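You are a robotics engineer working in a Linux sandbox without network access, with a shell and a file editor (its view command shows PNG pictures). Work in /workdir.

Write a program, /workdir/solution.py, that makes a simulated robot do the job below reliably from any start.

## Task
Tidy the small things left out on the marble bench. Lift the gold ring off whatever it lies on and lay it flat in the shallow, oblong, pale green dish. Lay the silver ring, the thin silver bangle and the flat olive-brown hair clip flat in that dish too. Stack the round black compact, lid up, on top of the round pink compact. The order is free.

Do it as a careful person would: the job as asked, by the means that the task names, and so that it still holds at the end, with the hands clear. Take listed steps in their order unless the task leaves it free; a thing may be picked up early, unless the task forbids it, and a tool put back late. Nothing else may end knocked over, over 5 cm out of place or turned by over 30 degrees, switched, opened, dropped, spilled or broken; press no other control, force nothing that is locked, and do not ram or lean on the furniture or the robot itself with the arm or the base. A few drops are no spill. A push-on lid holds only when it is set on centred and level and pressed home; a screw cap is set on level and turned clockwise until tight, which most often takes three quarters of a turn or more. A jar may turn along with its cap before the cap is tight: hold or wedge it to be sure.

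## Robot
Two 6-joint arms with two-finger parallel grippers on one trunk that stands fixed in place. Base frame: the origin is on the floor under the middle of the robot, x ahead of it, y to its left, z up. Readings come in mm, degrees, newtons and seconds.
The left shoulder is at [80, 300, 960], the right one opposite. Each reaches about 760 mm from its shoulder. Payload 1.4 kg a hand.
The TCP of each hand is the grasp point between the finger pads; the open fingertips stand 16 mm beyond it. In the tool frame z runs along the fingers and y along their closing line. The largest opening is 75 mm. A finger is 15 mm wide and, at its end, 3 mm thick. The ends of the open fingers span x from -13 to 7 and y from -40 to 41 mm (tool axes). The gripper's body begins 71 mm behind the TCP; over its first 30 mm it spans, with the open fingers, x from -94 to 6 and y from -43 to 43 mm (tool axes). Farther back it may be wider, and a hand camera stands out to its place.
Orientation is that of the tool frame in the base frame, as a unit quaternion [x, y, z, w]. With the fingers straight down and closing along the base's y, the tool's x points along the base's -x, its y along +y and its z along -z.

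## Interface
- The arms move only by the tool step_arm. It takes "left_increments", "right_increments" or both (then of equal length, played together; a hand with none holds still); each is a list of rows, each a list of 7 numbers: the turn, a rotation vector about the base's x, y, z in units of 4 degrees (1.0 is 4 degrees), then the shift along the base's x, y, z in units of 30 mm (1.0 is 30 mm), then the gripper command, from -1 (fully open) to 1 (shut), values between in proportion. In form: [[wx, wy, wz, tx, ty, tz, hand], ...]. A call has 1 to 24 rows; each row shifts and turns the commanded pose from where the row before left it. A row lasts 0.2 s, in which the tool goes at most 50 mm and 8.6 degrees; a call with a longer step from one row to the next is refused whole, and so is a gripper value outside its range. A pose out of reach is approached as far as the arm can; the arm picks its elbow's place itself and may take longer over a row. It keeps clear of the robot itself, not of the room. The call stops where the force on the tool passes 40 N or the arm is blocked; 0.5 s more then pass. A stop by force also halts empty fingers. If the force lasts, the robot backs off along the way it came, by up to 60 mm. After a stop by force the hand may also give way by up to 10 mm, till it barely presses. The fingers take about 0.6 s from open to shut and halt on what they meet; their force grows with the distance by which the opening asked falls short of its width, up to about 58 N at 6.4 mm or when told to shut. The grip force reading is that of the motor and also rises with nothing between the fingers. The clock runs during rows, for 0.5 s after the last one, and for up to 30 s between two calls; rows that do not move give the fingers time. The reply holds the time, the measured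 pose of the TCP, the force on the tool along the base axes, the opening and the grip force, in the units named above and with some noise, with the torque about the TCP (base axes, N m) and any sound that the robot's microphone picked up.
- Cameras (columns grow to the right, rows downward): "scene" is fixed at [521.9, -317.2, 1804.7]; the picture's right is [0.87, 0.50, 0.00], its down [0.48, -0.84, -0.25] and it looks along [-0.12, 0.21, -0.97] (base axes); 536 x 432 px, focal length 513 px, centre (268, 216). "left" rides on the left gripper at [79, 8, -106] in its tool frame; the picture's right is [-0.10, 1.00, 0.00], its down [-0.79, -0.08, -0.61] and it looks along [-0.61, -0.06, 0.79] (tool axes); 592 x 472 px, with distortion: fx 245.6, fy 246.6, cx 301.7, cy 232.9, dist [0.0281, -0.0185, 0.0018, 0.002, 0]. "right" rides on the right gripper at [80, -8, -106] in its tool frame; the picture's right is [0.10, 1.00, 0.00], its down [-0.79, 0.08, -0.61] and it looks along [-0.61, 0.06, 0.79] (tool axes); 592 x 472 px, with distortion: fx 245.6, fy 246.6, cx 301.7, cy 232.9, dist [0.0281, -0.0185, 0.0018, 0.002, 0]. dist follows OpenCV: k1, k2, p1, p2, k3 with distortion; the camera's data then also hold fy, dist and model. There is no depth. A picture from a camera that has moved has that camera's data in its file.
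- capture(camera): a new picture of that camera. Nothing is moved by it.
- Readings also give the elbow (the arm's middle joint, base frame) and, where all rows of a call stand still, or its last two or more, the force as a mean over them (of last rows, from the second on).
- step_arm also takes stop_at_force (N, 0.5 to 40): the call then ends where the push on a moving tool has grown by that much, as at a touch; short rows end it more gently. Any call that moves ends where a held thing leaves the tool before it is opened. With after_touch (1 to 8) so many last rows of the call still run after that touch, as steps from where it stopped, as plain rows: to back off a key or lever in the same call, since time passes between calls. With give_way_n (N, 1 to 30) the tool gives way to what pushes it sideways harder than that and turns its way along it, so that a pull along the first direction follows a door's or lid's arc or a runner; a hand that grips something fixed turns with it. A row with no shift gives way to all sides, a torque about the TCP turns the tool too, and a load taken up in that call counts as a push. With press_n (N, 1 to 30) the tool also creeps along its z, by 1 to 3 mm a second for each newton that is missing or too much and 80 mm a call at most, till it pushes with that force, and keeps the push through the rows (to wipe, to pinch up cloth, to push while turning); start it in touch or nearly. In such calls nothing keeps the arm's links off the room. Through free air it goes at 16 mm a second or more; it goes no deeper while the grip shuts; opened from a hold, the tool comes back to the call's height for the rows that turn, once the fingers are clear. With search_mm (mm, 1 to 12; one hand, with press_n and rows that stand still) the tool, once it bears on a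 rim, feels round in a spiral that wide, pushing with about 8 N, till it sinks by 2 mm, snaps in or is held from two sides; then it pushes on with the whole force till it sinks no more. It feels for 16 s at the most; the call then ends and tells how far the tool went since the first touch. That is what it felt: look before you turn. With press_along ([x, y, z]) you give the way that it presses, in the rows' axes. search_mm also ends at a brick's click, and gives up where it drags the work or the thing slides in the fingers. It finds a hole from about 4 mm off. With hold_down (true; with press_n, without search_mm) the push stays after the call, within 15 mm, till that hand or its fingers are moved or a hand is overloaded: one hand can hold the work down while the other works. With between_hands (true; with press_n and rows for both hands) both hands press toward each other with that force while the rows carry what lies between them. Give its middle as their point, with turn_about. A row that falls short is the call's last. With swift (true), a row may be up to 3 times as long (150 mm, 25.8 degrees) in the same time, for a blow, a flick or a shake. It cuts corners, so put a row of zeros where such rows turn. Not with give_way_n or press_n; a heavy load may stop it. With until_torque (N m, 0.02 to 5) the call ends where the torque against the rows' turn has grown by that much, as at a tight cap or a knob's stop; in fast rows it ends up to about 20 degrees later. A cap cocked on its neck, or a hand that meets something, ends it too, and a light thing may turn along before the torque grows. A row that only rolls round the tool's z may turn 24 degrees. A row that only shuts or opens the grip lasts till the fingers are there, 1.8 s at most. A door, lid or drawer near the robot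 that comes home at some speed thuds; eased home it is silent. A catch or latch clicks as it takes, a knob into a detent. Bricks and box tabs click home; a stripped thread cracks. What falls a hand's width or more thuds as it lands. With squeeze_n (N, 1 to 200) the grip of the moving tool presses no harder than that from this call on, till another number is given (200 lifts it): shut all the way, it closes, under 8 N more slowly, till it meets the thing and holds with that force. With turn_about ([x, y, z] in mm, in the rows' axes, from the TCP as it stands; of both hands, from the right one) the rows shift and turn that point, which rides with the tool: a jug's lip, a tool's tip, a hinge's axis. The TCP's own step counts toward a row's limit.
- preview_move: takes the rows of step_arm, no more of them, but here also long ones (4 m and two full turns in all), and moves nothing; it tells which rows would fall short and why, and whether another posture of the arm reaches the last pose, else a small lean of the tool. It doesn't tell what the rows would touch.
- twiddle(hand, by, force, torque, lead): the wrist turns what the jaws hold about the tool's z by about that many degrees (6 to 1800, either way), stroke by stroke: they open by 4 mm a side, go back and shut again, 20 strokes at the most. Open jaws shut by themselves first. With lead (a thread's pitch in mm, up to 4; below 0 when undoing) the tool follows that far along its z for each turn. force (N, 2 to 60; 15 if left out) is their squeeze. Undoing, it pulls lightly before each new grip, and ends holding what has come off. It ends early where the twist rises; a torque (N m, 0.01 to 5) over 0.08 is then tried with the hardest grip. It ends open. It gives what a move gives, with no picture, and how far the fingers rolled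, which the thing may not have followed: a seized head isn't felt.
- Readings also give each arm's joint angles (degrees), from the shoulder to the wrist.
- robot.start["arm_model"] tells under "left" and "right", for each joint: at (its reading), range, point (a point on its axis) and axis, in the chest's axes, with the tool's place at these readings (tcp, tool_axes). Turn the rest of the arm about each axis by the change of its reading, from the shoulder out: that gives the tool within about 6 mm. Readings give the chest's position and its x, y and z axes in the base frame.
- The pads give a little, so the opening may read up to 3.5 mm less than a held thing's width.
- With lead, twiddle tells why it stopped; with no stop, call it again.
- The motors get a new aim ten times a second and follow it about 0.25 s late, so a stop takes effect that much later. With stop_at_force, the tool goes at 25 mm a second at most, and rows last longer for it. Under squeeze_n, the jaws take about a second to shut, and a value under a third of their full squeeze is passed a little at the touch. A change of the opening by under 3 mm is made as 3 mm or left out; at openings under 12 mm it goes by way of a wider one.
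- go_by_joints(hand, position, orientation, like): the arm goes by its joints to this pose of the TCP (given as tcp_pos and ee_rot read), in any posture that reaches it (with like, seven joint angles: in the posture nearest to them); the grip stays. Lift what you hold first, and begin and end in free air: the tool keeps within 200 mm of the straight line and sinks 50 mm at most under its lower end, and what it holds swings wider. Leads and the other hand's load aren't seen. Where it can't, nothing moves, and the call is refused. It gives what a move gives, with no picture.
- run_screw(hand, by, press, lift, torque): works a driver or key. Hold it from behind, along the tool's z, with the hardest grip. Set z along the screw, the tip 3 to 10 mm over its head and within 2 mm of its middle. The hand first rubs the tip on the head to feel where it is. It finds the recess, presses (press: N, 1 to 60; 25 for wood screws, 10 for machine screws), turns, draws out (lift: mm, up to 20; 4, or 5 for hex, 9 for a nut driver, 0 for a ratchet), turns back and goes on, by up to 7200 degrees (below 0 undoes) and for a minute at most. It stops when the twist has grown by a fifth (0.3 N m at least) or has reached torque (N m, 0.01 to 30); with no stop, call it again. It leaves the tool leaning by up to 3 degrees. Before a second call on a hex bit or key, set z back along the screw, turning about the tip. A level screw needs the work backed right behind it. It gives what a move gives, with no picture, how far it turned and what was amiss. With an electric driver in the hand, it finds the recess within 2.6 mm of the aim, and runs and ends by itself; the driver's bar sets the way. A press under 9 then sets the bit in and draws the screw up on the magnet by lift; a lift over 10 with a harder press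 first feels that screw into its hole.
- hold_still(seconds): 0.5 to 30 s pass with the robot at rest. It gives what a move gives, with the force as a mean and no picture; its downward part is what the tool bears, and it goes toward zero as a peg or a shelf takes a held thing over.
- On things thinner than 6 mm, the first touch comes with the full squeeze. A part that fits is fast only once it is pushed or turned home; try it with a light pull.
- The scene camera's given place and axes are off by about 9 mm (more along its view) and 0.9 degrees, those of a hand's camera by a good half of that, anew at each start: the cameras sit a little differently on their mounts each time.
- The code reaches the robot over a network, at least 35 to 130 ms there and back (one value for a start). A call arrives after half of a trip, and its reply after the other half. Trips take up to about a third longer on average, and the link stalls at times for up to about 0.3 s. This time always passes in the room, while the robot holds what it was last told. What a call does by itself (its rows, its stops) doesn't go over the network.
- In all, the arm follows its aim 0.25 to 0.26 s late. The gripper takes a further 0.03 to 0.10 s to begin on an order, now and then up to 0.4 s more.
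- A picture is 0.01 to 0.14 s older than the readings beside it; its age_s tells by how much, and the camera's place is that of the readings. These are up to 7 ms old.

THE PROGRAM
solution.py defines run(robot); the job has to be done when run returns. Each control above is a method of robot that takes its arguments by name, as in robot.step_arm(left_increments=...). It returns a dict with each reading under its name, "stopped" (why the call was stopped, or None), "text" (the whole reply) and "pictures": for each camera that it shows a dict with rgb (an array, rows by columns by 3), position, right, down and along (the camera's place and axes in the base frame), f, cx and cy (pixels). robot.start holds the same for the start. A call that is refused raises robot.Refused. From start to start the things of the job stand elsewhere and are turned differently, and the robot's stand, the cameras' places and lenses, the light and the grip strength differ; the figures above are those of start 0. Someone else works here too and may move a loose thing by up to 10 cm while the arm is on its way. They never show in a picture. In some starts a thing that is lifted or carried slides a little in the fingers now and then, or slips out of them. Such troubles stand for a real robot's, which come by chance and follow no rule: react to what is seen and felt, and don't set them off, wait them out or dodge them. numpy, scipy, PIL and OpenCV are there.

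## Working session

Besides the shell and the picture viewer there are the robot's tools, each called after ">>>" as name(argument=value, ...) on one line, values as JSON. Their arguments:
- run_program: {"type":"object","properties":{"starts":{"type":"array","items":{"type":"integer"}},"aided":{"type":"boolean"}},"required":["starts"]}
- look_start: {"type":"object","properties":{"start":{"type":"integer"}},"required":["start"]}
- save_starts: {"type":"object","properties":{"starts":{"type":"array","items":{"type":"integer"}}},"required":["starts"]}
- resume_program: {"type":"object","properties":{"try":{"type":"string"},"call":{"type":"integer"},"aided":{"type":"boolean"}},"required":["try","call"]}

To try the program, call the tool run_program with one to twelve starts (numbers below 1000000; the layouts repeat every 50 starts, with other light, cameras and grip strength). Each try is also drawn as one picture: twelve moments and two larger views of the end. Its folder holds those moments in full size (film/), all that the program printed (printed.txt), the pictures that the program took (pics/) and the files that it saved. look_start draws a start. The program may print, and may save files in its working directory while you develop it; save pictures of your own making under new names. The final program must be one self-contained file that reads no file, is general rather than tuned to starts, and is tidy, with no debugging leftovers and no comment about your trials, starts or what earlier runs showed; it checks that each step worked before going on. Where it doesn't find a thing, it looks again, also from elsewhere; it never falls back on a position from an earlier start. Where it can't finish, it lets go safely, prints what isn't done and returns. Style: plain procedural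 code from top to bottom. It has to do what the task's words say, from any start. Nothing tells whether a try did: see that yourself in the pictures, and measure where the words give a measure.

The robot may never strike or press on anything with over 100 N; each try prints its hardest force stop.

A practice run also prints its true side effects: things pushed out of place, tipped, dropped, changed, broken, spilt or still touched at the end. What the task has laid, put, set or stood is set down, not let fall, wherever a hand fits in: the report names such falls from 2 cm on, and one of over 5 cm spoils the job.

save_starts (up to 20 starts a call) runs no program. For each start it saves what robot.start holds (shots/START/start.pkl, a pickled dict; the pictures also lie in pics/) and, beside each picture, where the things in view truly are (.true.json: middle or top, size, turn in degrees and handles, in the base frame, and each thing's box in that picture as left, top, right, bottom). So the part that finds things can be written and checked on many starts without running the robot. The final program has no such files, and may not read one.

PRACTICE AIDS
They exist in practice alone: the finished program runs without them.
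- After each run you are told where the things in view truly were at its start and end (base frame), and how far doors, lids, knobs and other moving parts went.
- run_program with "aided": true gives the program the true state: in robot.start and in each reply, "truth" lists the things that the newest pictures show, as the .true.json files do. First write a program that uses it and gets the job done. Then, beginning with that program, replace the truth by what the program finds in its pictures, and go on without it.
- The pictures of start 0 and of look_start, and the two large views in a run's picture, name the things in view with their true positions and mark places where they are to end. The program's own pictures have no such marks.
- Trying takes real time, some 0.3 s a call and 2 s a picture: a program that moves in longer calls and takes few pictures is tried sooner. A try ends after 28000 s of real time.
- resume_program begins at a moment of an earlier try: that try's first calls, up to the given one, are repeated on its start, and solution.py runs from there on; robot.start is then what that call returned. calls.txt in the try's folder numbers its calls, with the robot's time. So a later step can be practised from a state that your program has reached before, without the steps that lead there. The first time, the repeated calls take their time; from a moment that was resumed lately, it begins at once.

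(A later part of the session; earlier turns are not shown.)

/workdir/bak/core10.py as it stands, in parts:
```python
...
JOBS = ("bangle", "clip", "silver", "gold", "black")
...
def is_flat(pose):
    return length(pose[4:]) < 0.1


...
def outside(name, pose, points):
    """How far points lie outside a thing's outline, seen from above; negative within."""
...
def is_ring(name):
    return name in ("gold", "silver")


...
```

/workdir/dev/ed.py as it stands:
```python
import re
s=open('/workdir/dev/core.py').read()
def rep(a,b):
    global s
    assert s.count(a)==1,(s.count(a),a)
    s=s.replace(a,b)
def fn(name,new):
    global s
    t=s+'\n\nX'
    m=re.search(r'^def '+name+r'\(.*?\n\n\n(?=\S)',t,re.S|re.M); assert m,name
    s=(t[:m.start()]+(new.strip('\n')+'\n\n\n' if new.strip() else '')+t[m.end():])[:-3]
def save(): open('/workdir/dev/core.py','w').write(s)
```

```bash
cd /workdir; sed -n 830,1240p dev/core.py
```

```text
            fits = [refine(view, name, pose + [0, 0, 0, flip, 0, 0, 0], 4.0) for flip in flips]
        for fitted, score in fits:
            score *= trust(world, view, name, fitted, anywhere)
            if score > best_score:
                best, best_score = fitted, score
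    return best, best_score


def search_step(name):
    return 2.0 if name in JOBS[:4] else 3.0


def likely_spots(world, view, name):
    """The places in a view that are within reach and where a thing may lie, by the colours there."""
    step = search_step(name)
    spots = combinations(np.arange(250, 830, step), np.arange(-600, 600, step), [BENCH])
    from_arm = np.hypot(spots[:, 0] - 60, np.abs(spots[:, 1]) - 300)
    spots = spots[(from_edge(world.chart, spots) > 5) & (from_arm < 720) & seen_well(view, spots)]
    spots[:, 2] = surface(world, name, spots)
    pixels = project(view, spots + UP * np.mean(THINGS[name]["tall"]) * 0.7)
    likely = sample(cv2.erode(view.free, disc(10), borderValue=0), pixels) > 0.5
    if name in ("dish", "pink", "black", "clip"):
        own = colours(view.tones)[name].astype(np.float32)
        likely &= sample(blur(own, 1.5 if name == "clip" else 7), pixels) > (0.3 if name in ("dish", "clip") else 0.6)
    if name in world.awry or name not in ("dish", "pink", "black"):
        likely &= on_map(world.chart, world.chart.bulk, spots) < 0.5
    for other, place in world.mistaken:
        likely &= (length(spots[:, :2] - place) > 12) | (other != name or view.close)
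    return spots[likely]


def find(world, view, name, near=None, reach=12.0):
    """The pose of a thing in a view, near a given pose or anywhere on the bench, or None."""
    if name in ("pink", "dish") and "black" in world.at:
        view = without(view, "black", world.at["black"])
    if near is None:
        spots, turns = likely_spots(world, view, name), np.radians(np.arange(0, 180, 9))
    else:
        shifts = np.arange(-reach, reach + 0.1, search_step(name))
        spots = combinations(near[0] + shifts, near[1] + shifts, [BENCH])
        turns = near[3] + np.radians(np.arange(-18, 19, 6))
        small = name == "clip" or is_ring(name)
        if small and is_flat(near) and "dish" in world.at and outside("dish", world.at["dish"], near) < -8:
            view = without(view, "dish", world.at["dish"])
    pose, score = best_fit(world, view, name, spots, turns, near is None)
    if score < (0.25 if name == "bangle" else 0.4) * (1.6 if view.close and near is None else 1):
        return None
    if view.close:
        world.confirmed.add(name)
    return pose


def spot(world, view, name, reach=12.0):
    """Look for a thing near where it was last seen, and note where it is. True if it is there."""
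    pose = find(world, view, name, world.at[name], reach)
    if pose is not None:
        world.at[name] = pose
    return pose is not None


def forget(world, name):
    """Give up the place of a thing. A place that only the scene picture gave is not believed again."""
    if name in world.confirmed:
        world.confirmed.remove(name)
        world.last_seen[name] = world.at.pop(name)
        if not is_ring(name):
            world.awry.add(name)
    elif name in world.at:
        world.mistaken.append((name, world.at[name][:2]))
        world.last_seen.setdefault(name, world.at.pop(name))


def may_be_covered(world, name):
    """Whether the black compact may lie over this thing and hide it."""
    black = world.at.get("black", world.last_seen.get("black"))
    return name == "pink" and black is not None and black[2] > BENCH + 6 and outside(name, world.at[name], black) < 30


def review(world, view, names):
    """Check these things in a view. One that is not in its place is sought all over the view."""
    for name in [name for name in THINGS if name in names]:
        if name in world.at:
            in_view = seen_well(view, outline(name, world.at[name][None])[0]).mean() > 0.6
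            if not in_view or spot(world, view, name) or may_be_covered(world, name):
                continue
            forget(world, name)
        pose = find(world, view, name)
        if pose is not None:
            world.at[name] = pose
            mark_clutter(world)


def mark_clutter(world):
    """Map the things on the bench that are none of the job's: the room up to them, and the bulky ones."""
    chart = world.chart
    for name, pose in world.at.items():
        chart.occupied &= outside(name, pose, chart.points) > 14
    clutter = cv2.morphologyEx(chart.occupied.astype(np.uint8), cv2.MORPH_OPEN, disc(4))
    chart.room = cv2.distanceTransform(1 - clutter, cv2.DIST_L2, 5) * np.float32(CELL)
    chart.bulk = cv2.dilate(cv2.morphologyEx(clutter, cv2.MORPH_OPEN, disc(11)), disc(6)).astype(np.float32)


def missing(world):
    return [name for name in THINGS if name not in world.at]


# ---------------------------------------------------------------- moving

def send(world, arm, shifts, spins, **options):
    """Play these steps of the arm's aim. False if they were cut short."""
    grip = np.full(len(shifts), 1 - 2 * arm.opening / FULL_OPENING)
    arm.parked = False
    for rows in np.array_split(np.c_[np.degrees(spins) / 4, shifts / 30, grip], 1 + (len(grip) - 1) // 24):
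        reply = world.robot.step_arm(**{arm.name + "_increments": rows.tolist()}, **options)
        world.read.update(reply)
        if reply["stopped"] or "out of reach" in reply["text"]:
            arm.aim, arm.lead = read_pose(world.read, arm.name)[0], np.zeros(6)
            return False
    arm.aim = arm.aim + shifts.sum(0)
    return True


def set_opening(world, arm, opening, **options):
    arm.opening = float(np.clip(opening, 0, FULL_OPENING))
    send(world, arm, np.zeros((1, 3)), np.zeros((1, 3)), **options)


def drive(world, arm, tcp, axes, step):
    """Bring the readings to this pose along a straight line, easing in and out. Each joint's aim
    leads it by its play, and a nearly straight elbow sets a slower pace. False if cut short."""
    start, start_axes = read_pose(world.read, arm.name)
    shift, spin = tcp - start, turn_of(axes @ start_axes.T)

    def angles_at(shares):
        return posture(arm, start + shares[:, None] * shift, turn(shares[:, None] * spin) @ start_axes).angles

    marks = np.linspace(0, 1, 61)
    bends = np.degrees(angles_at(marks)[:, 2])
    even = max(length(shift) / step, length(spin) / 0.1, 0.1) / 60
    rows = np.r_[0, np.cumsum(np.maximum(even, np.abs(np.diff(bends)) / np.interp(bends[1:], *ELBOW_PACE)))]
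    count = int(np.ceil(rows[-1]))
    eased = np.r_[0, np.cumsum(np.convolve(np.ones(count), np.ones(min(count + 1, 3))))]
    shares = np.interp(eased / eased[-1], rows / rows[-1], marks)
    angles, leads = angles_at(shares), [arm.lead]
    for change in np.diff(angles, axis=0):
        leads.append(np.clip(leads[-1] + PLAY * change / PLAY_ONSET, -PLAY, PLAY))
    aims, aim_axes = poses_at(arm, angles + leads)
    pressed = arm.aim - aims[0]
    aims -= shares[:, None] * (pressed - np.clip(pressed, -12, 12))
    arm.lead = leads[-1]
    return send(world, arm, np.diff(aims, axis=0), turn_of(aim_axes[1:] @ aim_axes[:-1].transpose(0, 2, 1)))


def hand_now(world, arm):
    return as_true(arm, *read_pose(world.read, arm.name))


def go(world, arm, tips, axes, step=3.0, spare=0.0):
    """Move the fingertips there, or short of there by what it takes to keep some reach to spare."""
    tcp, read_axes = as_read(arm, tips, axes)
    pose = posture(arm, tcp, read_axes)
    return drive(world, arm, tcp - pose.out * 1.1 * max(0.0, spare - pose.spare), read_axes, step)


def line_up(world, arm, tips, axes, tolerance):
    """Steer till the fingertips are within a tolerance along the closing line, and near otherwise."""
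    for _ in range(5):
        miss = tips - hand_now(world, arm)[0]
        if abs(dot(miss, axes[:, 1])) < tolerance and length(miss[:2]) < 3 and -7 < miss[2] < 3:
            return
        go(world, arm, tips, axes)


def touch_down(world, arm, tips, axes, beyond):
    """Lower the hand till it rests lightly on something, but at most so far beyond tips.
    Gives by how much it stays above them."""
    height, pressed = hand_now(world, arm)[0][2], 0.0
    for _ in range(14):
        above = height - tips[2]
        step = np.clip(0.55 * above, min(above + beyond, 3.5), 9)
        if above + beyond < 1 or not go(world, arm, np.array([*tips[:2], height - step]), axes):
            break
        sunk = height - hand_now(world, arm)[0][2]
        height, pressed = height - sunk, pressed + step - sunk if sunk < 0.5 * step else 0.0
        if pressed > (2.5 if above - sunk < 2.5 else 5 if above - sunk < 5 else 10):
            send(world, arm, UP[None] * min(pressed, 12), np.zeros((1, 3)))
            break
    return hand_now(world, arm)[0][2] - tips[2]


def rise(world, arm, height):
    """Lift the fingertips to a height over the bench: straight up till they are clear, then also inward."""
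    for level_height, step, spare in ((min(height, CARRY + 18), 7.0, 0.0), (height, 15.0, 30.0)):
        tips, axes = hand_now(world, arm)
        if tips[2] < BENCH + level_height - 6:
            go(world, arm, np.array([*tips[:2], BENCH + level_height]), axes, step, spare)


def park(world, arm):
    """Swing the arm out to its side, where it hides nothing from the scene camera."""
    if not arm.parked:
        rise(world, arm, 90)
        heading = SIDES[arm.name] * 1.0
        arm.opening = FULL_OPENING
        tcp = np.array([*(arm.base + 230 * level(heading))[:2], BENCH + 150])
        arm.parked = drive(world, arm, tcp, tool_axes(heading, 0.35), 28.0)


def heading_to(arm, points):
    return np.arctan2(points[..., 1] - arm.base[1], points[..., 0] - arm.base[0])


def route(world, arm, start, end, keep_off=()):
    """Points along a way between two places, bent toward the robot where other things stand close by."""
    inward = -level(heading_to(arm, (start + end) / 2))
    shares = np.linspace(0, 1, 21)
    bulges = np.arange(0, 0.3 * length(end - start) + 1, 15.0)
    ways = start + shares[:, None] * (end - start) + bulges[:, None, None] * (1 - np.abs(2 * shares - 1))[:, None] * inward
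    costs = np.maximum(0, 65 - on_map(world.chart, world.chart.room, ways)) + 3 * np.maximum(0, 30 - from_edge(world.chart, ways))
    for name in set(keep_off) & set(world.at):
        costs += 0.5 * np.maximum(0, 35 - outside(name, world.at[name], ways))
    return ways[(costs.mean(1) + 0.03 * bulges).argmin()]


def follow(world, arm, way, axes, step, spare=0.0):
    """Move the fingertips along a way, turning the hand to these axes meanwhile. False if cut short."""
    start_axes = hand_now(world, arm)[1]
    legs = [(way[-1], axes)]
    if length(way[10] - (way[0] + way[-1]) / 2) > 1 or (spare == 0 and length(way[-1] - way[0]) > 120):
        legs.insert(0, (way[10], turn(turn_of(axes @ start_axes.T) / 2) @ start_axes))
    for tips, leg_axes in legs:
        fit_errors(arm, *as_read(arm, tips, leg_axes))
        if not go(world, arm, tips, leg_axes, step, spare):
            return False
    return True


def hover(world, arm, place, heading, lean, up):
    """Bring the empty hand to a height above a place, standing back the more the higher that is."""
    for other in world.arms.values():
        if other is not arm:
            park(world, other)
    tips = place + UP * up - level(heading_to(arm, place)) * 0.35 * (up - 24)
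    rise(world, arm, TRAVEL)
    way = route(world, arm, hand_now(world, arm)[0], tips)
    follow(world, arm, np.linspace(way[0], tips, 21) if arm.parked else way, tool_axes(heading, lean), 28.0, 30.0)


def look_at(world, arm, point, up):
    """Take a hand picture of a place on the bench from a height."""
    point = np.array([*point[:2], BENCH])
    arm.opening = FULL_OPENING
    lean = np.interp(length((point - arm.base)[:2]), (480, 660), (0.3, 0.6))
    hover(world, arm, point, heading_to(arm, point), lean, up)
    return look(world, arm)


def look_over(world, point, up):
    """Take a picture of a place with the hand that is best placed for it."""
    usable = [arm for arm in world.arms.values() if arm.calibrated]
    return look_at(world, min(usable, key=lambda arm: length(point[:2] - arm.base[:2]) + 60 * arm.parked), point, up)


# ---------------------------------------------------------------- getting to know the bench

def survey(world):
    """With both arms out of the way, seek the missing things in the scene picture.
    The first such picture also makes the map."""
    for arm in world.arms.values():
        park(world, arm)
    view = view_of(world.robot.capture(camera="scene")["pictures"]["scene"])
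    if world.chart is None:
        world.chart = make_map(view)
        mark_clutter(world)
    else:
        balance(view, world.chart.points[world.chart.bare > 0][::9])
    review(world, view, missing(world))


def place_on_bench(world, inward, y):
    return np.array([np.polyval(world.chart.edge, y) + inward, y, BENCH])


def calibrate(world, arm):
    """Look at the bench from a few places, to learn where the fingertips and the camera really are."""
    views = []
    for inward, y in ((130, 270), (100, 90), (170, 180), (80, 330), (190, 40)):
        views.append(look_at(world, arm, place_on_bench(world, inward, y * SIDES[arm.name]), 130))
        if len(arm.sightings) >= 2:
            review(world, views[-1], THINGS)
            tips = measure_fingertips(arm, views, world.read[arm.name + "_gripper_width"])
            if tips is not None:
                arm.tips, arm.calibrated = tips, True
                return


def seek(world, name):
    """Look for a missing thing: round where it was last, then in the scene picture, then all over.
    A ring is taken to lie awry only once no flat one has been found."""
    if name in world.last_seen:
        view = look_over(world, world.last_seen[name], 125)
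        review(world, view, [name])
        review(world, view, {"dish", "pink"} - {name})
    if name not in world.at:
        survey(world)
    for inward, y in ((200, 90), (110, 210), (130, 400), (80, -30), (200, -110), (110, -230), (130, -400)):
        if name not in world.at:
            review(world, look_over(world, place_on_bench(world, inward, y), 145), missing(world))
    if name not in world.at and is_ring(name):
        world.awry.add(name)


# ---------------------------------------------------------------- planning

def ahead_of_tips(lean):
    """How far ahead of the fingertips' lowest corner a thing is best gripped."""
    return np.interp(lean, (0, 0.8), (4.5, 1.0))


def clearance(world, name, points):
    """For each set of points, the least distance to the bench's things other than the named one."""
    gap = np.maximum(on_map(world.chart, world.chart.room, points), (points[..., 2] - BENCH - 30) / 12)
    for other, pose in world.at.items():
        if other != name:
            above = points[..., 2] - top_of(other, pose)
            beside = gap_to(other, pose, points)
            carries = (other in ("pink", "black")) & (np.abs(points[..., 2].min(-1, keepdims=True) - pose[2] - 18) < 1)
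            gap = np.minimum(gap, np.where(carries, 99, np.maximum(beside, above)))
    return gap.min(-1)


def crowding(gap, wanted=6.0):
    return 1.5 * np.maximum(0, wanted - gap) + 6 * np.maximum(0, 2 - gap)


def finger_room(world, move, tips, axes, opening):
    """For each pose of the hand, how far the fingers keep from other things while they close on the thing."""
    sections = [(back, opening) for back in (0, 7, 14, 27, 45, 68)] + [(back, move.width) for back in (0, 14)]
    body = np.array([corner for side in (-1, 1) for section in sections for corner in finger_section(*section, side)])
    return clearance(world, move.name, tips[..., None, :] + body @ np.swapaxes(axes, -1, -2))


def stance_costs(world, move, middles, headings, lean, opening):
    """The cost of having the fingers round a thing at each of these places and headings."""
    arm, axes = move.arm, tool_axes(headings, lean)
    tips = middles - level(headings) * (ahead_of_tips(lean) + move.inset)
    costs = strain(arm, *as_read(arm, np.c_[tips[:, :2], np.maximum(tips[:, 2] + 16, BENCH + CARRY)], axes))
    good = np.isfinite(costs)
    if good.any():
        camera = tips[good, None] - (axes[good] @ arm.tips)[:, None] - 8 * level(headings[good])[:, None]
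        camera_gap = np.minimum(clearance(world, move.name, camera), camera[:, 0, 2] - BENCH) - 14
        costs[good] += (crowding(finger_room(world, move, tips[good], axes[good], opening)) + crowding(camera_gap)
                        + 1.6 * np.abs(wrapped(headings - heading_to(arm, tips)))[good] ** 2)
    return costs


def room_in_dish(world, name, poses):
    """How far a thing at these poses keeps within the flat floor of the dish."""
    u, v = in_frame_of(world.at["dish"], outline(name, poses)[0])
    return np.minimum(DISH_ROOM[0] - np.abs(u), DISH_ROOM[1] - np.abs(v)).min(-1)


def room_from(world, others, name, poses):
    """How far a thing at these poses keeps from those of the others that are to be moved."""
    points, gap = outline(name, poses)[0], np.full(len(poses), 99.0)
    for other in set(JOBS) & set(others) - {name}:
        if name == "bangle" and is_ring(other):
            gap = np.minimum(gap, np.abs(length(poses[:, :2] - world.at[other][:2]) - 32) - 12.5)
        else:
            gap = np.minimum(gap, gap_to(other, world.at[other], points).min(-1))
    return gap


def goal_of(name):
    return "pink" if name == "black" else "dish"


def is_done(world, name):
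    if name not in world.at or goal_of(name) not in world.at or not is_flat(world.at[name]):
        return False
    pose = world.at[name]
    if name == "black":
        return length(pose[:2] - world.at["pink"][:2]) < 7
    return (pose[2] < BENCH + DISH_FLOOR + 2 and room_in_dish(world, name, pose[None])[0] > -3
            and room_from(world, laid_before(world, name), name, pose[None])[0] > -2)


def destinations(world, move):
    """Poses at which a thing may be set down, the hand's heading for each, and their costs."""
    arm, name, goal = move.arm, move.name, world.at[goal_of(move.name)]
    if move.relay_to is not None:
        middles = combinations(np.arange(330, 640, 12.0), np.arange(-220, 221, 12.0), [BENCH])
        middles = middles[from_edge(world.chart, middles) > THINGS[name]["half"][0] + 25]
    elif name == "black":
        middles = goal[None, :3] + UP * THINGS["pink"]["tall"][0]
    else:
        shifts = combinations(np.arange(-54, 55, 3.0), np.arange(-30, 31, 3.0), [DISH_FLOOR])
        middles = goal[:3] + shifts @ turn(UP * goal[3]).T
    swings = np.radians([-30, 0, 30] if move.relay_to is not None else [-60, -45, -30, -18, -9, 0, 9, 18, 30, 45, 60])
    headings = (heading_to(arm, middles)[:, None] + swings).ravel()
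    poses = flat_poses(np.repeat(middles, len(swings), 0), headings + move.twist)
    if move.relay_to is not None:
        gap = np.min([clearance(world, name, outline(name, poses)[0])]
                     + [outside(other, world.at[other], poses) for other in ("dish", "pink") if other in world.at], 0)
        far = np.maximum(0, length(poses[:, :2] - move.relay_to.base[:2]) - 450)
        costs = np.where(gap > 8, crowding(gap, 18) + 0.08 * far, np.inf)
        if name == "clip" and not move.topple:
            costs += 6 * np.sin(poses[:, 3] - heading_to(move.relay_to, poses)) ** 2
    elif name == "black":
        costs = np.zeros(len(poses))
    else:
```

```bash
cd /workdir; sed -n 1240,1625p dev/core.py
```

```text
    else:
        within, apart = room_in_dish(world, name, poses), room_from(world, world.at, name, poses)
        costs = np.where((within > 0.5) & (apart > 1.5), crowding(within, 4) / 2 + crowding(apart) / 2, np.inf)
        if is_ring(name):
            costs += 0.5 * np.maximum(0, 12 - apart) + 0.3 * np.maximum(0, 7 - within)
        else:
            other = "clip" if name == "bangle" else "bangle"
            if is_done(world, other):
                end = -np.sign(in_frame_of(goal, world.at[other])[0])
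            else:
                end = np.sign(in_frame_of(goal, arm.base)[0])
            inner_end = (end * in_frame_of(goal, outline(name, poses)[0])[0]).min(-1)
            costs += 0.2 * (DISH_ROOM[0] - 2 * THINGS[name]["half"][1] - inner_end)
    usable = np.isfinite(costs)
    return poses[usable], headings[usable], costs[usable]


def choose_destination(world, move, places):
    """Note the best of these places in the move, and give its cost."""
    poses, headings, costs = places
    if not len(poses):
        return np.inf
    opening = min(move.width + 7, FULL_OPENING)
    costs = costs + stance_costs(world, move, poses[:, :3], headings, move.lean + move.topple, opening)
    move.place, move.place_heading = poses[costs.argmin()], headings[costs.argmin()]
    return costs.min()


def grip_of(headings, width, twist=0.0, inset=0.0, topple=0.0, cost=0.0):
    """A way to grip a thing, at any of these headings. Twist is the thing's yaw from the heading, inset how far
    short of its middle it is held, and topple the change of lean that lays it over from its edge."""
    return SimpleNamespace(headings=headings, width=width, twist=twist, inset=inset, topple=topple, cost=cost,
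                           opening=min(max(width, 12) + 13, FULL_OPENING), drag=None)


def grips(arm, name, pose):
    long, short = THINGS[name]["half"]
    if is_round(name):
        swings = np.radians(np.arange(-90, 91, 15 if is_flat(pose) else 5))
        return [grip_of(heading_to(arm, pose) + swings, 2 * short)]
    ways = []
    for twist in (0, np.pi):
        ways.append(grip_of(pose[3:4] - twist, 8.0 if pose[6] else 2 * short, twist, cost=25 * (pose[6] != 0)))
        if is_flat(pose):
            ways.append(grip_of(pose[3:4] - twist, 2 * short, twist, inset=16, cost=3))
    for twist in (-np.pi / 2, np.pi / 2):
        ways.append(grip_of(pose[3:4] - twist, 2 * long, twist, topple=0.8 * np.sin(pose[6]) * np.sin(twist), cost=6))
    return ways


def askew(pose, headings, width):
    """How far below a leaning thing's middle the lower finger has to take it, at these headings."""
    return np.abs(level(headings + np.pi / 2)[..., :2] @ pose[4:6]) * width / 2


def missed(world, name):
    """The hand and heading of each grip that failed on a thing."""
    return [(hand, heading) for what, hand, heading in world.misses if what == name]


def plan_move(world, name, arms, relay_to=None):
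    """The best way for one of these arms to take a thing to its goal, or to a free place on the bench
    where another is to take it on; or None. The hand leans alike at both ends, unless it topples the thing."""
    pose, best = world.at[name], SimpleNamespace(cost=np.inf)
    for arm in arms:
        fit_errors(arm, *as_read(arm, pose[:3] + UP * 30, tool_axes(heading_to(arm, pose), 0.5)))
        tried = np.array([heading for hand, heading in missed(world, name) if hand == arm.name])
        for grip in grips(arm, name, pose):
            places, lower = None, askew(pose, grip.headings, grip.width)
            for degrees in (22, 28, 33, 37, 40, 43, 46, 49, 52, 12, 2):
                move = SimpleNamespace(**vars(grip), name=name, arm=arm, lean=np.radians(degrees), relay_to=relay_to)
                if not -0.06 < move.lean + move.topple < 0.92:
                    continue
                costs = stance_costs(world, move, pose[:3] - UP * lower[:, None], grip.headings, move.lean, grip.opening)
                costs += 2.5 * lower + 3 * (np.abs(wrapped(grip.headings[:, None] - tried)) < 0.2).sum(1)
                move.pick_cost, move.pick_heading = costs.min(), grip.headings[costs.argmin()]
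                move.cost += move.pick_cost + 0.12 * abs(degrees - 22) + 0.6 * max(0, degrees - 43)
                if move.cost < best.cost:
                    places = places or destinations(world, move)
                    move.cost += choose_destination(world, move, places)
                    best = move if move.cost < best.cost else best
    return best if np.isfinite(best.cost) else None


def plan_drag(world, name, arms, most):
    """A short drag, with the shut fingers on or in a thing, clear of other things and toward the robot.
    None if it would cost more than the given most."""
    pose, best = world.at[name], None
    shifts = np.vstack([span * level(np.radians(np.arange(0, 360, 20))) for span in (12, 24)])
    ways = outline(name, pose[None])[0] + np.multiply.outer([0.25, 0.5, 0.75, 1], shifts)[:, :, None]
    room = np.minimum(clearance(world, name, ways), from_edge(world.chart, ways).min(-1)).clip(max=20)
    far = np.min([length(pose[:3] + shifts - arm.base) for arm in arms], 0)
    shift = shifts[(room[-1] + room.min(0) - 0.15 * far).argmax()]
    offset = (24 * unit(shift) * (name in ("bangle", "black"))
              + UP * np.mean(THINGS[name]["tall"]) * (name in ("clip", "black")))
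    for arm in arms:
        grip = grip_of(heading_to(arm, pose) + np.radians(np.arange(-60, 61, 10)), 0.0)
        for degrees in range(22, 59, 3):
            move = SimpleNamespace(**vars(grip), name=name, arm=arm, lean=np.radians(degrees))
            costs = sum(stance_costs(world, move, pose[:3] + offset + step, grip.headings, move.lean, 0.0)
                        for step in (0, shift))
            move.cost, move.pick_heading = costs.min() / 2 + 0.12 * degrees, grip.headings[costs.argmin()]
            move.opening, move.drag = FULL_OPENING, (offset, shift)
            if move.cost < most:
                best, most = move, move.cost
    return best


def plan_relay(world, name, arms, direct_cost):
    """A move to a place on the bench from which another grip, by either arm, does clearly better; or None."""
    best, best_cost = None, direct_cost - 8
    for arm in arms:
        move = plan_move(world, name, arms, arm)
        if move is not None and move.cost < best_cost:
            onward = plan_move(SimpleNamespace(**{**vars(world), "at": {**world.at, name: move.place}}), name, [arm])
            if onward is not None and move.cost + onward.cost < best_cost:
                best, best_cost = move, move.cost + onward.cost
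    return best


def plan(world, name):
    """The next move for a thing, or None. One that leans or stands on its edge is first laid flat on the bench,
    and one that is hemmed in or out of reach is first dragged."""
    arms, pose = [arm for arm in world.arms.values() if arm.calibrated], world.at[name]
    move = plan_move(world, name, arms) if is_flat(pose) else None
    if move is None or (move.cost > 16 and name not in world.relayed):
        move = plan_relay(world, name, arms, np.inf if move is None else move.cost) or move
    pick_cost = np.inf if move is None else move.pick_cost
    if pick_cost > (22 if is_flat(pose) else 50) and world.dragged.count(name) < 3 and not is_done(world, name):
        return plan_drag(world, name, arms, min(pick_cost, 90)) or move
    return move


# ---------------------------------------------------------------- picking and placing

def held_width(world, arm):
    """The width of what the fingers grip; zero if they are empty."""
    width, force = (world.read[arm.name + reading] for reading in ("_gripper_width", "_gripper_force"))
    return width if force > 3 and width > 2.5 else 0.0


def still_there(world, view, name, reach):
    """Look for a thing that is about to be gripped. If it is not seen, it has to be sought anew,
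    unless such a search has already found it in this very place."""
    if spot(world, view, name, reach):
        return True
    if name in world.confirmed and length(world.unseen_at.get(name, np.inf) - world.at[name][:2]) < 6:
        return True
    world.unseen_at[name] = world.at[name][:2]
    forget(world, name)
    return False


def approach(world, move):
    """Bring the open hand close above the thing, checking on the way that it still lies as planned."""
    arm, name, planned = move.arm, move.name, world.at[move.name]
    rise(world, arm, TRAVEL)
    arm.opening = move.opening
    hover(world, arm, planned[:3], move.pick_heading, move.lean, TRAVEL)
    if not still_there(world, look(world, arm), name, 24.0):
        return False
    change = world.at[name] - planned
    turned = wrapped(change[3] if move.topple else 2 * change[3]) / (1 if move.topple else 2)
    if length(change[:2]) > 8 or abs(turned) > 0.17 or length(change[4:]) > 0.16:
        return False
    move.pick_heading += turned
    back, up = (16, 27) if name == "black" else (0, 21 + overhang(name, planned) / 2)
    go(world, arm, grip_point(world, move, back, up), tool_axes(move.pick_heading, move.lean), 12.0)
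    return still_there(world, look(world, arm), name, 8.0)


def grip_point(world, move, back, up):
    """The fingertips' place for gripping the thing, drawn back and raised by so much."""
    pose, behind = world.at[move.name], ahead_of_tips(move.lean) + move.inset + back
    return pose[:3] - level(move.pick_heading) * behind + UP * (up - askew(pose, move.pick_heading, move.width))


def pick_up(world, move):
    """Grip the thing from just above it and lift it. False if the fingers do not hold it then."""
    arm, name, axes = move.arm, move.name, tool_axes(move.pick_heading, move.lean)
    move.origin, tolerance = world.at[name], min(1.5, 0.15 * (move.opening - move.width))
    move.overhang = overhang(name, move.origin)
    if name == "black":
        line_up(world, arm, grip_point(world, move, 16, 22), axes, tolerance)
        for back, up in ((16, 13), (11, 8), (5, 5), (0, 4)):
            go(world, arm, grip_point(world, move, back, up), axes)
        blocked = hand_now(world, arm)[0][2] > move.origin[2] + 10
    else:
        line_up(world, arm, grip_point(world, move, 0, 16), axes, tolerance)
        above = touch_down(world, arm, grip_point(world, move, 0, 0), axes, 2 if move.overhang else 12)
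        blocked = above > 0.5 * np.mean(THINGS[name]["tall"]) + 2
    tips = hand_now(world, arm)[0]
    move.offset, move.sink = dot(move.origin[:3] - tips, level(move.pick_heading)), tips[2] - move.origin[2]
    if not blocked or missed(world, name):
        set_opening(world, arm, 0, squeeze_n=THINGS[name]["squeeze"])
        widest = move.width + (1.2 if is_flat(move.origin) else 4)
        if max(move.width - (7 if move.width < 30 else 10), 0) < held_width(world, arm) < widest:
            world.held, world.moved[name] = move, world.read["t"]
            rise(world, arm, max(CARRY, move.origin[2] - BENCH + 16) + move.sink + move.overhang)
            return True
        set_opening(world, arm, move.opening)
    world.misses.append((name, arm.name, move.pick_heading))
    world.unseen_at.pop(name, None)
    rise(world, arm, TRAVEL)
    return False


def drag(world, move):
    """Rest the shut fingers on or in the thing, and draw it along with a light push."""
    arm, axes, (offset, shift) = move.arm, tool_axes(move.pick_heading, move.lean), move.drag
    tips = grip_point(world, move, 0, 0) + offset
    set_opening(world, arm, 0, squeeze_n=10)
    line_up(world, arm, tips + UP * 14, axes, 1.0)
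    above = touch_down(world, arm, tips, axes, 8)
    send(world, arm, -UP[None] * 7, np.zeros((1, 3)))
    go(world, arm, tips + UP * above + shift, axes)
    world.at[move.name] = world.at[move.name] + np.r_[shift, np.zeros(4)]
    world.dragged.append(move.name)
    rise(world, arm, TRAVEL)


def holding_point(move, place, axes, up):
    """The fingertips' place, with the hand along these axes, when the held thing is so high above a place."""
    return place[:3] + np.cross(UP, axes[:, 1]) * move.offset + UP * (move.sink + up)


def carry(world, move, place, axes):
    """Take the held thing to above a place, as low as clears what lies on the way. False if it slipped out."""
    arm, name = move.arm, move.name
    tips, start_axes = hand_now(world, arm)
    way = route(world, arm, tips, holding_point(move, place, axes, 0), ["dish"] * (name == "black"))
    tops = [top_of(other, pose) for other, pose in world.at.items()
            if other != name and outside(other, pose, way).min() < 45]
    way[:, 2] = max([BENCH + CARRY, *(top + 12 for top in tops)]) + move.sink + move.overhang
    if tips[2] < way[0, 2] - 4 and held_width(world, arm):
        go(world, arm, way[0], start_axes, 7.0)
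    arrived = held_width(world, arm) and follow(world, arm, way, axes, 14.0)
    if not arrived and held_width(world, arm):
        rise(world, arm, way[0, 2] - BENCH)
        go(world, arm, way[-1], axes, 7.0)
    world.at[name] = np.r_[hand_now(world, arm)[0] - holding_point(move, 0 * UP, axes, 0), place[3:]]
    return held_width(world, arm) > 0


def let_go(world, move):
    """Open the fingers a little and draw the hand up, clear of the thing."""
    arm = move.arm
    set_opening(world, arm, max(held_width(world, arm), move.width - 2, 10) + 9)
    world.held = None
    tips, axes = hand_now(world, arm)
    go(world, arm, tips + UP * 26 + np.cross(UP, axes[:, 1]) * (10 if move.name == "black" else 0), axes, 5.0)
    tips = hand_now(world, arm)[0]
    go(world, arm, tips + UP * 45 - level(heading_to(arm, tips)) * 20, axes, 12.0, 30.0)


def set_down(world, move, place, axes):
    """Lower the held thing onto a place and let it go there. False if it slipped out before."""
    arm = move.arm
    above = hand_now(world, arm)[0][2] - holding_point(move, place, axes, 0)[2]
    line_up(world, arm, holding_point(move, place, axes, np.clip(above - 4, 12, 26)), axes, 1.3)
    touch_down(world, arm, holding_point(move, place, axes, 0), axes, 0)
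    held = held_width(world, arm) > 0
    world.at[move.name] = np.r_[(hand_now(world, arm)[0] - holding_point(move, 0 * UP, axes, 0))[:2], place[2:]]
    if held:
        let_go(world, move)
    return held


def put_back(world, move):
    """Set the held thing down where it came from. False if it slipped out before."""
    axes = tool_axes(move.pick_heading, move.lean)
    return carry(world, move, move.origin, axes) and set_down(world, move, move.origin, axes)


def deliver(world, move):
    """Carry the held thing to its place, see that the goal is still there, and set the thing down.
    If the goal is gone, the thing is put back. False if it slipped out."""
    goal = goal_of(move.name)
    for _ in range(4):
        axes = tool_axes(move.place_heading, move.lean + move.topple)
        if not carry(world, move, move.place, axes):
            return False
        view, before = look(world, move.arm), world.at[goal]
        if move.relay_to is not None:
            world.relayed.add(move.name)
            return set_down(world, move, move.place, axes)
        if not spot(world, view, goal, 15.0):
            forget(world, goal)
            review(world, view, [goal])
            if goal not in world.at:
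                break
        shift = world.at[goal] - before
        if length(shift[:2]) < 6 and abs(np.sin(shift[3])) < 0.06:
            return set_down(world, move, np.r_[move.place[:2] + shift[:2], move.place[2:]], axes)
        if not np.isfinite(choose_destination(world, move, destinations(world, move))):
            break
    return put_back(world, move)


def shift_thing(world, move):
    """One attempt at a planned move, with a look at what came of it."""
    arm, name = move.arm, move.name
    if not approach(world, move):
        return
    if move.drag is not None:
        drag(world, move)
    elif not pick_up(world, move):
        return
    elif deliver(world, move):
        review(world, look(world, arm), [name, goal_of(name)])
    else:
        world.held = None
        world.fallen.add(name)
        forget(world, name)
        rise(world, arm, TRAVEL)


# ---------------------------------------------------------------- the job

def inspect(world):
    """Look closely at the dish, at the compacts and at what is left out, to see that all lies as thought."""
    for name in THINGS:
        if name in world.at and (name not in JOBS or not is_done(world, name)):
            names = [name] + [job for job in JOBS if goal_of(job) == name and is_done(world, job)]
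            review(world, look_over(world, world.at[name], 95), names)
            if name not in world.confirmed:
                forget(world, name)


def next_move(world, attempts):
    """The move for the first thing that is out of its place and can be moved now, or None.
    A thing that fell into its place is laid down anew, if that is easily done."""
    lids_bare = "gold" in world.confirmed and all(
        pose[2] < BENCH + 16 for other, pose in world.at.items() if other != "black")
    for name in JOBS:
        done, fallen = is_done(world, name), name in world.fallen
        possible = {name, goal_of(name)} <= set(world.at) and (name != "black" or lids_bare)
        if possible and (fallen or not done) and attempts[name] + 2 * len(missed(world, name)) < 20:
            world.fallen.discard(name)
            move = plan(world, name)
            if move is not None and (move.cost < 25 or not done):
                attempts[name] += 1
                return move
    return None


def tidy(world):
    survey(world)
    for arm in world.arms.values():
        calibrate(world, arm)
    attempts, searches = dict.fromkeys(JOBS, 0), dict.fromkeys(THINGS, 0)
    inspected = False
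    while any(arm.calibrated for arm in world.arms.values()):
        wanted = [name for name in missing(world) if searches[name] < 8]
        if wanted:
            seek(world, wanted[0])
            searches[wanted[0]] += 1 if wanted[0] in world.at else 3
            continue
        move = next_move(world, attempts)
        if move is not None:
            shift_thing(world, move)
        elif inspected:
            return
        else:
            inspect(world)
        inspected = move is None


def run(robot):
    world = SimpleNamespace(robot=robot, read=dict(robot.start), chart=None, at={}, last_seen={}, unseen_at={}, held=None,
                            misses=[], mistaken=[], dragged=[], moved=dict.fromkeys(THINGS, 0.0), confirmed=set(), relayed=set(), awry=set(), fallen=set(),
                            arms={hand: describe_arm(robot.start, hand) for hand in SIDES})
    try:
        tidy(world)
    except (robot.Refused, ValueError) as trouble:
        print("The work had to stop:", trouble)
        if world.held is not None:
            put_back(world, world.held)
    for arm in world.arms.values():
        park(world, arm)
    left = [THINGS[name]["label"] for name in JOBS if not is_done(world, name)]
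    print("Not done: " + ", ".join(left) if left else "All five things are in their places.")
```

```bash
cd /workdir; cat dev/e8.py; cat dev/mkrel.py; cat dev/chk.py
```

```text
# near search on relevant views (incl. leaning): e8.py names
from lib import *
cv2.setNumThreads(1)
def cases(n):
    for c in pickle.load(open(f'/workdir/v/rel_{n}.pkl','rb')):
        c.v.tones=c.v.tones.astype(np.float32); c.v.free=c.v.free.astype(np.float32); c.w=world_of(SimpleNamespace(edge=c.edge),c.at); c.w.confirmed=set(THINGS); yield c
def show(c,n,r,top,bot):
    hh=max(20,int(1.4*THINGS[n]["half"][0]*246/length(c.v.place-r[:3]))); im=cv2.resize(crop(c.d,r,n,hh,100/hh,True),(200,200))
    cv2.putText(im,top,(2,12),0,.42,(0,255,255)); cv2.putText(im,bot,(2,194),0,.42,(0,255,255)); return im
S=[0]; _bf=core.best_fit
def bf(*a):
    r=_bf(*a); S[0]=r[1]; return r
core.best_fit=bf
if __name__=='__main__':
  bad=[]
  for n in sys.argv[1].split(','):
    rng=np.random.default_rng(0); R=[]
    for c in cases(n):
        p=c.at[n]; tilt=c.d["tilt"][n]; tilt=0 if tilt>165 else tilt; r=find(c.w,c.v,n,p+[*rng.uniform(-4,4,2),0,0,0,0,0],12)
        e=np.nan if r is None else length(r[:2]-p[:2]); got=np.nan if r is None else np.degrees(np.arccos(np.cos(length(r[4:6]))*abs(np.cos(r[6]))))
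        wrong=(tilt>6)!=(got>6); R.append((e,wrong,tilt>6,S[0]))
        if not e<4 or wrong or (tilt>6 and len(sys.argv)>2): bad.append(show(c,n,p if r is None else r,f'{c.tag} {n} e{e:.0f}',f'tilt {tilt} got {got:.0f}'))
    R=np.array(R,float)
    for k in (0,1):
        r=R[R[:,2]==k]
        if len(r): print(n,['flat','tilted'][k],len(r),'miss',np.isnan(r[:,0]).sum(),'off',(r[:,0]>4).sum(),'wrong attitude',r[:,1].sum(),'err',np.round(np.nanpercentile(r[:,0],[50,90]),1),"score",np.round(np.percentile(r[:,3],[0,5,50,100]),2))
  print(len(bad)); sheet(bad,36,9)
# relevant close views of each thing, prepared once -> v/rel_NAME.pkl
from lib import *
cv2.setNumThreads(1)
JOBS=sys.argv[2].split(','); out={n:[] for n in JOBS}
for w,d in dataset(sys.argv[1],True):
    if any(q[2]>875 for k,q in d['true'].items() if k in d['shown']): continue
    v=None
    for n in JOBS:
        if n not in d['shown']: continue
        p=d['true'][n]
        if length(d['tips'][:2]-p[:2])>75: continue
        v=v or prep(w.chart,d)
        if seen_well(v,outline(n,p[None])[0]).mean()<0.6: continue
        vv=SimpleNamespace(**{k:getattr(v,k) for k in('place','axes','focal','centre','lens','close')}); vv.tones=v.tones.astype(np.float16); vv.free=v.free.astype(np.uint8)
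        out[n].append(SimpleNamespace(v=vv,d={k:d[k] for k in('rgb','place','axes','focal','centre','lens','close','tilt','tips')},at={k:q for k,q in d['true'].items() if d['tilt'].get(k,0)<6 or k==n},edge=w.chart.edge,tag=f"{d['run'][1:3]}_{d['run'][9:]}:{d['no']}"))
for n in JOBS: pickle.dump(out[n],open(f'/workdir/v/rel_{n}.pkl','wb')); print(n,len(out[n]),sum(c.d['tilt'][n]>6 for c in out[n]))
# end-state margins and anomalies of aided dev runs: chk.py RUNNO
from lib import *; import re,os
for p in sorted(glob.glob(f'/workdir/runs/{sys.argv[1]}_start*'),key=lambda p:int(p.split('start')[1])):
    run=os.path.basename(p); D=load(run); last={}; comp=[]
    for n,k,r,T in D['calls']:
        for t in T or []:
            if 'centre' in t and t['name']!='powder compact': last[t['name']]=t
        c=[t for t in T or [] if t['name']=='powder compact']
        if len(c)==2: comp=c
    tr=open(p+'/trace.txt').read(); s=run[4:]
    if last:
        P=lambda t:np.array([*t['centre'],np.radians(t['yaw']),0,0,0]); K=dict(bangle='bangle',clip='hair clip',silver='silver ring',gold='gold ring')
        w=SimpleNamespace(at={'dish':P(last['jewellery dish']),**{a:P(last[b]) for a,b in K.items()}})
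        s+=' '+' '.join('%s %.0f/%.0f%s'%(a[0],room_in_dish(w,a,w.at[a][None])[0],room_from(w,w.at,a,w.at[a][None])[0],'' if last[b]['tilt']%178<3 and last[b]['centre'][2]<859.5 else ' TILT%d z%d'%(last[b]['tilt'],last[b]['centre'][2])) for a,b in K.items())
        s+=' stack %.1f dz %.0f'%(length((P(comp[0])-P(comp[1]))[:2]),abs(P(comp[0])[2]-P(comp[1])[2]))
    fits=[float(x) for x in re.findall(r' fit (\S+)',tr)]; F=max(length(np.array(r[h+'_force'])) for n,k,r,T in D['calls'] if n=='step_arm' for h in('left','right'))
    s+=' | fit %.2f F %.0f'%(min(fits),F)
    ev=[re.sub(r'\s+',' ',l[6:])[:34] for l in tr.split('\n') if re.search(r'!!|SEEK|False$|PICK \w+ False|failed|NONE|Error|RELAY',l)]
    print(s,*[e.replace('stopped in row','stop') for e in ev if 'SEEK' not in e or 'None' in e],sep=' ; ')
```

```bash
cd /workdir; cd dev; time python3 e8.py bangle; cat > p.py <<'E'
from ed import *
rep('''        small = name == "clip" or is_ring(name)
        if small and is_flat(near) and "dish" in world.at and outside("dish", world.at["dish"], near) < -8:
''','''        if name in JOBS[:4] and is_flat(near) and "dish" in world.at and outside("dish", world.at["dish"], near) < -8:
''')
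save()
E
python3 p.py; python3 e8.py bangle; grep -n "def sheet" -A8 lib.py
```

```text
bangle flat 160 miss 3 off 18 wrong attitude 15.0 err [1.2 4.7] score [0.18 0.32 0.61 0.82]
bangle tilted 43 miss 6 off 14 wrong attitude 17.0 err [ 3.1 10. ] score [0.15 0.2  0.41 0.6 ]
44
bangle flat 160 miss 0 off 6 wrong attitude 2.0 err [1.1 2.3] score [0.34 0.45 0.66 0.86]
bangle tilted 43 miss 7 off 11 wrong attitude 18.0 err [2.7 8.9] score [0.15 0.2  0.42 0.67]
26
38:def sheet(ims,N=40,cols=10,path='/workdir/v/a.png'):
39-    if len(ims)>N: ims=[ims[i] for i in np.linspace(0,len(ims)-1,N).astype(int)]
40-    if ims: cv2.imwrite(path,mont(ims,min(cols,len(ims))))
real	0m6.404s
user	0m4.766s
sys	0m1.567s
```

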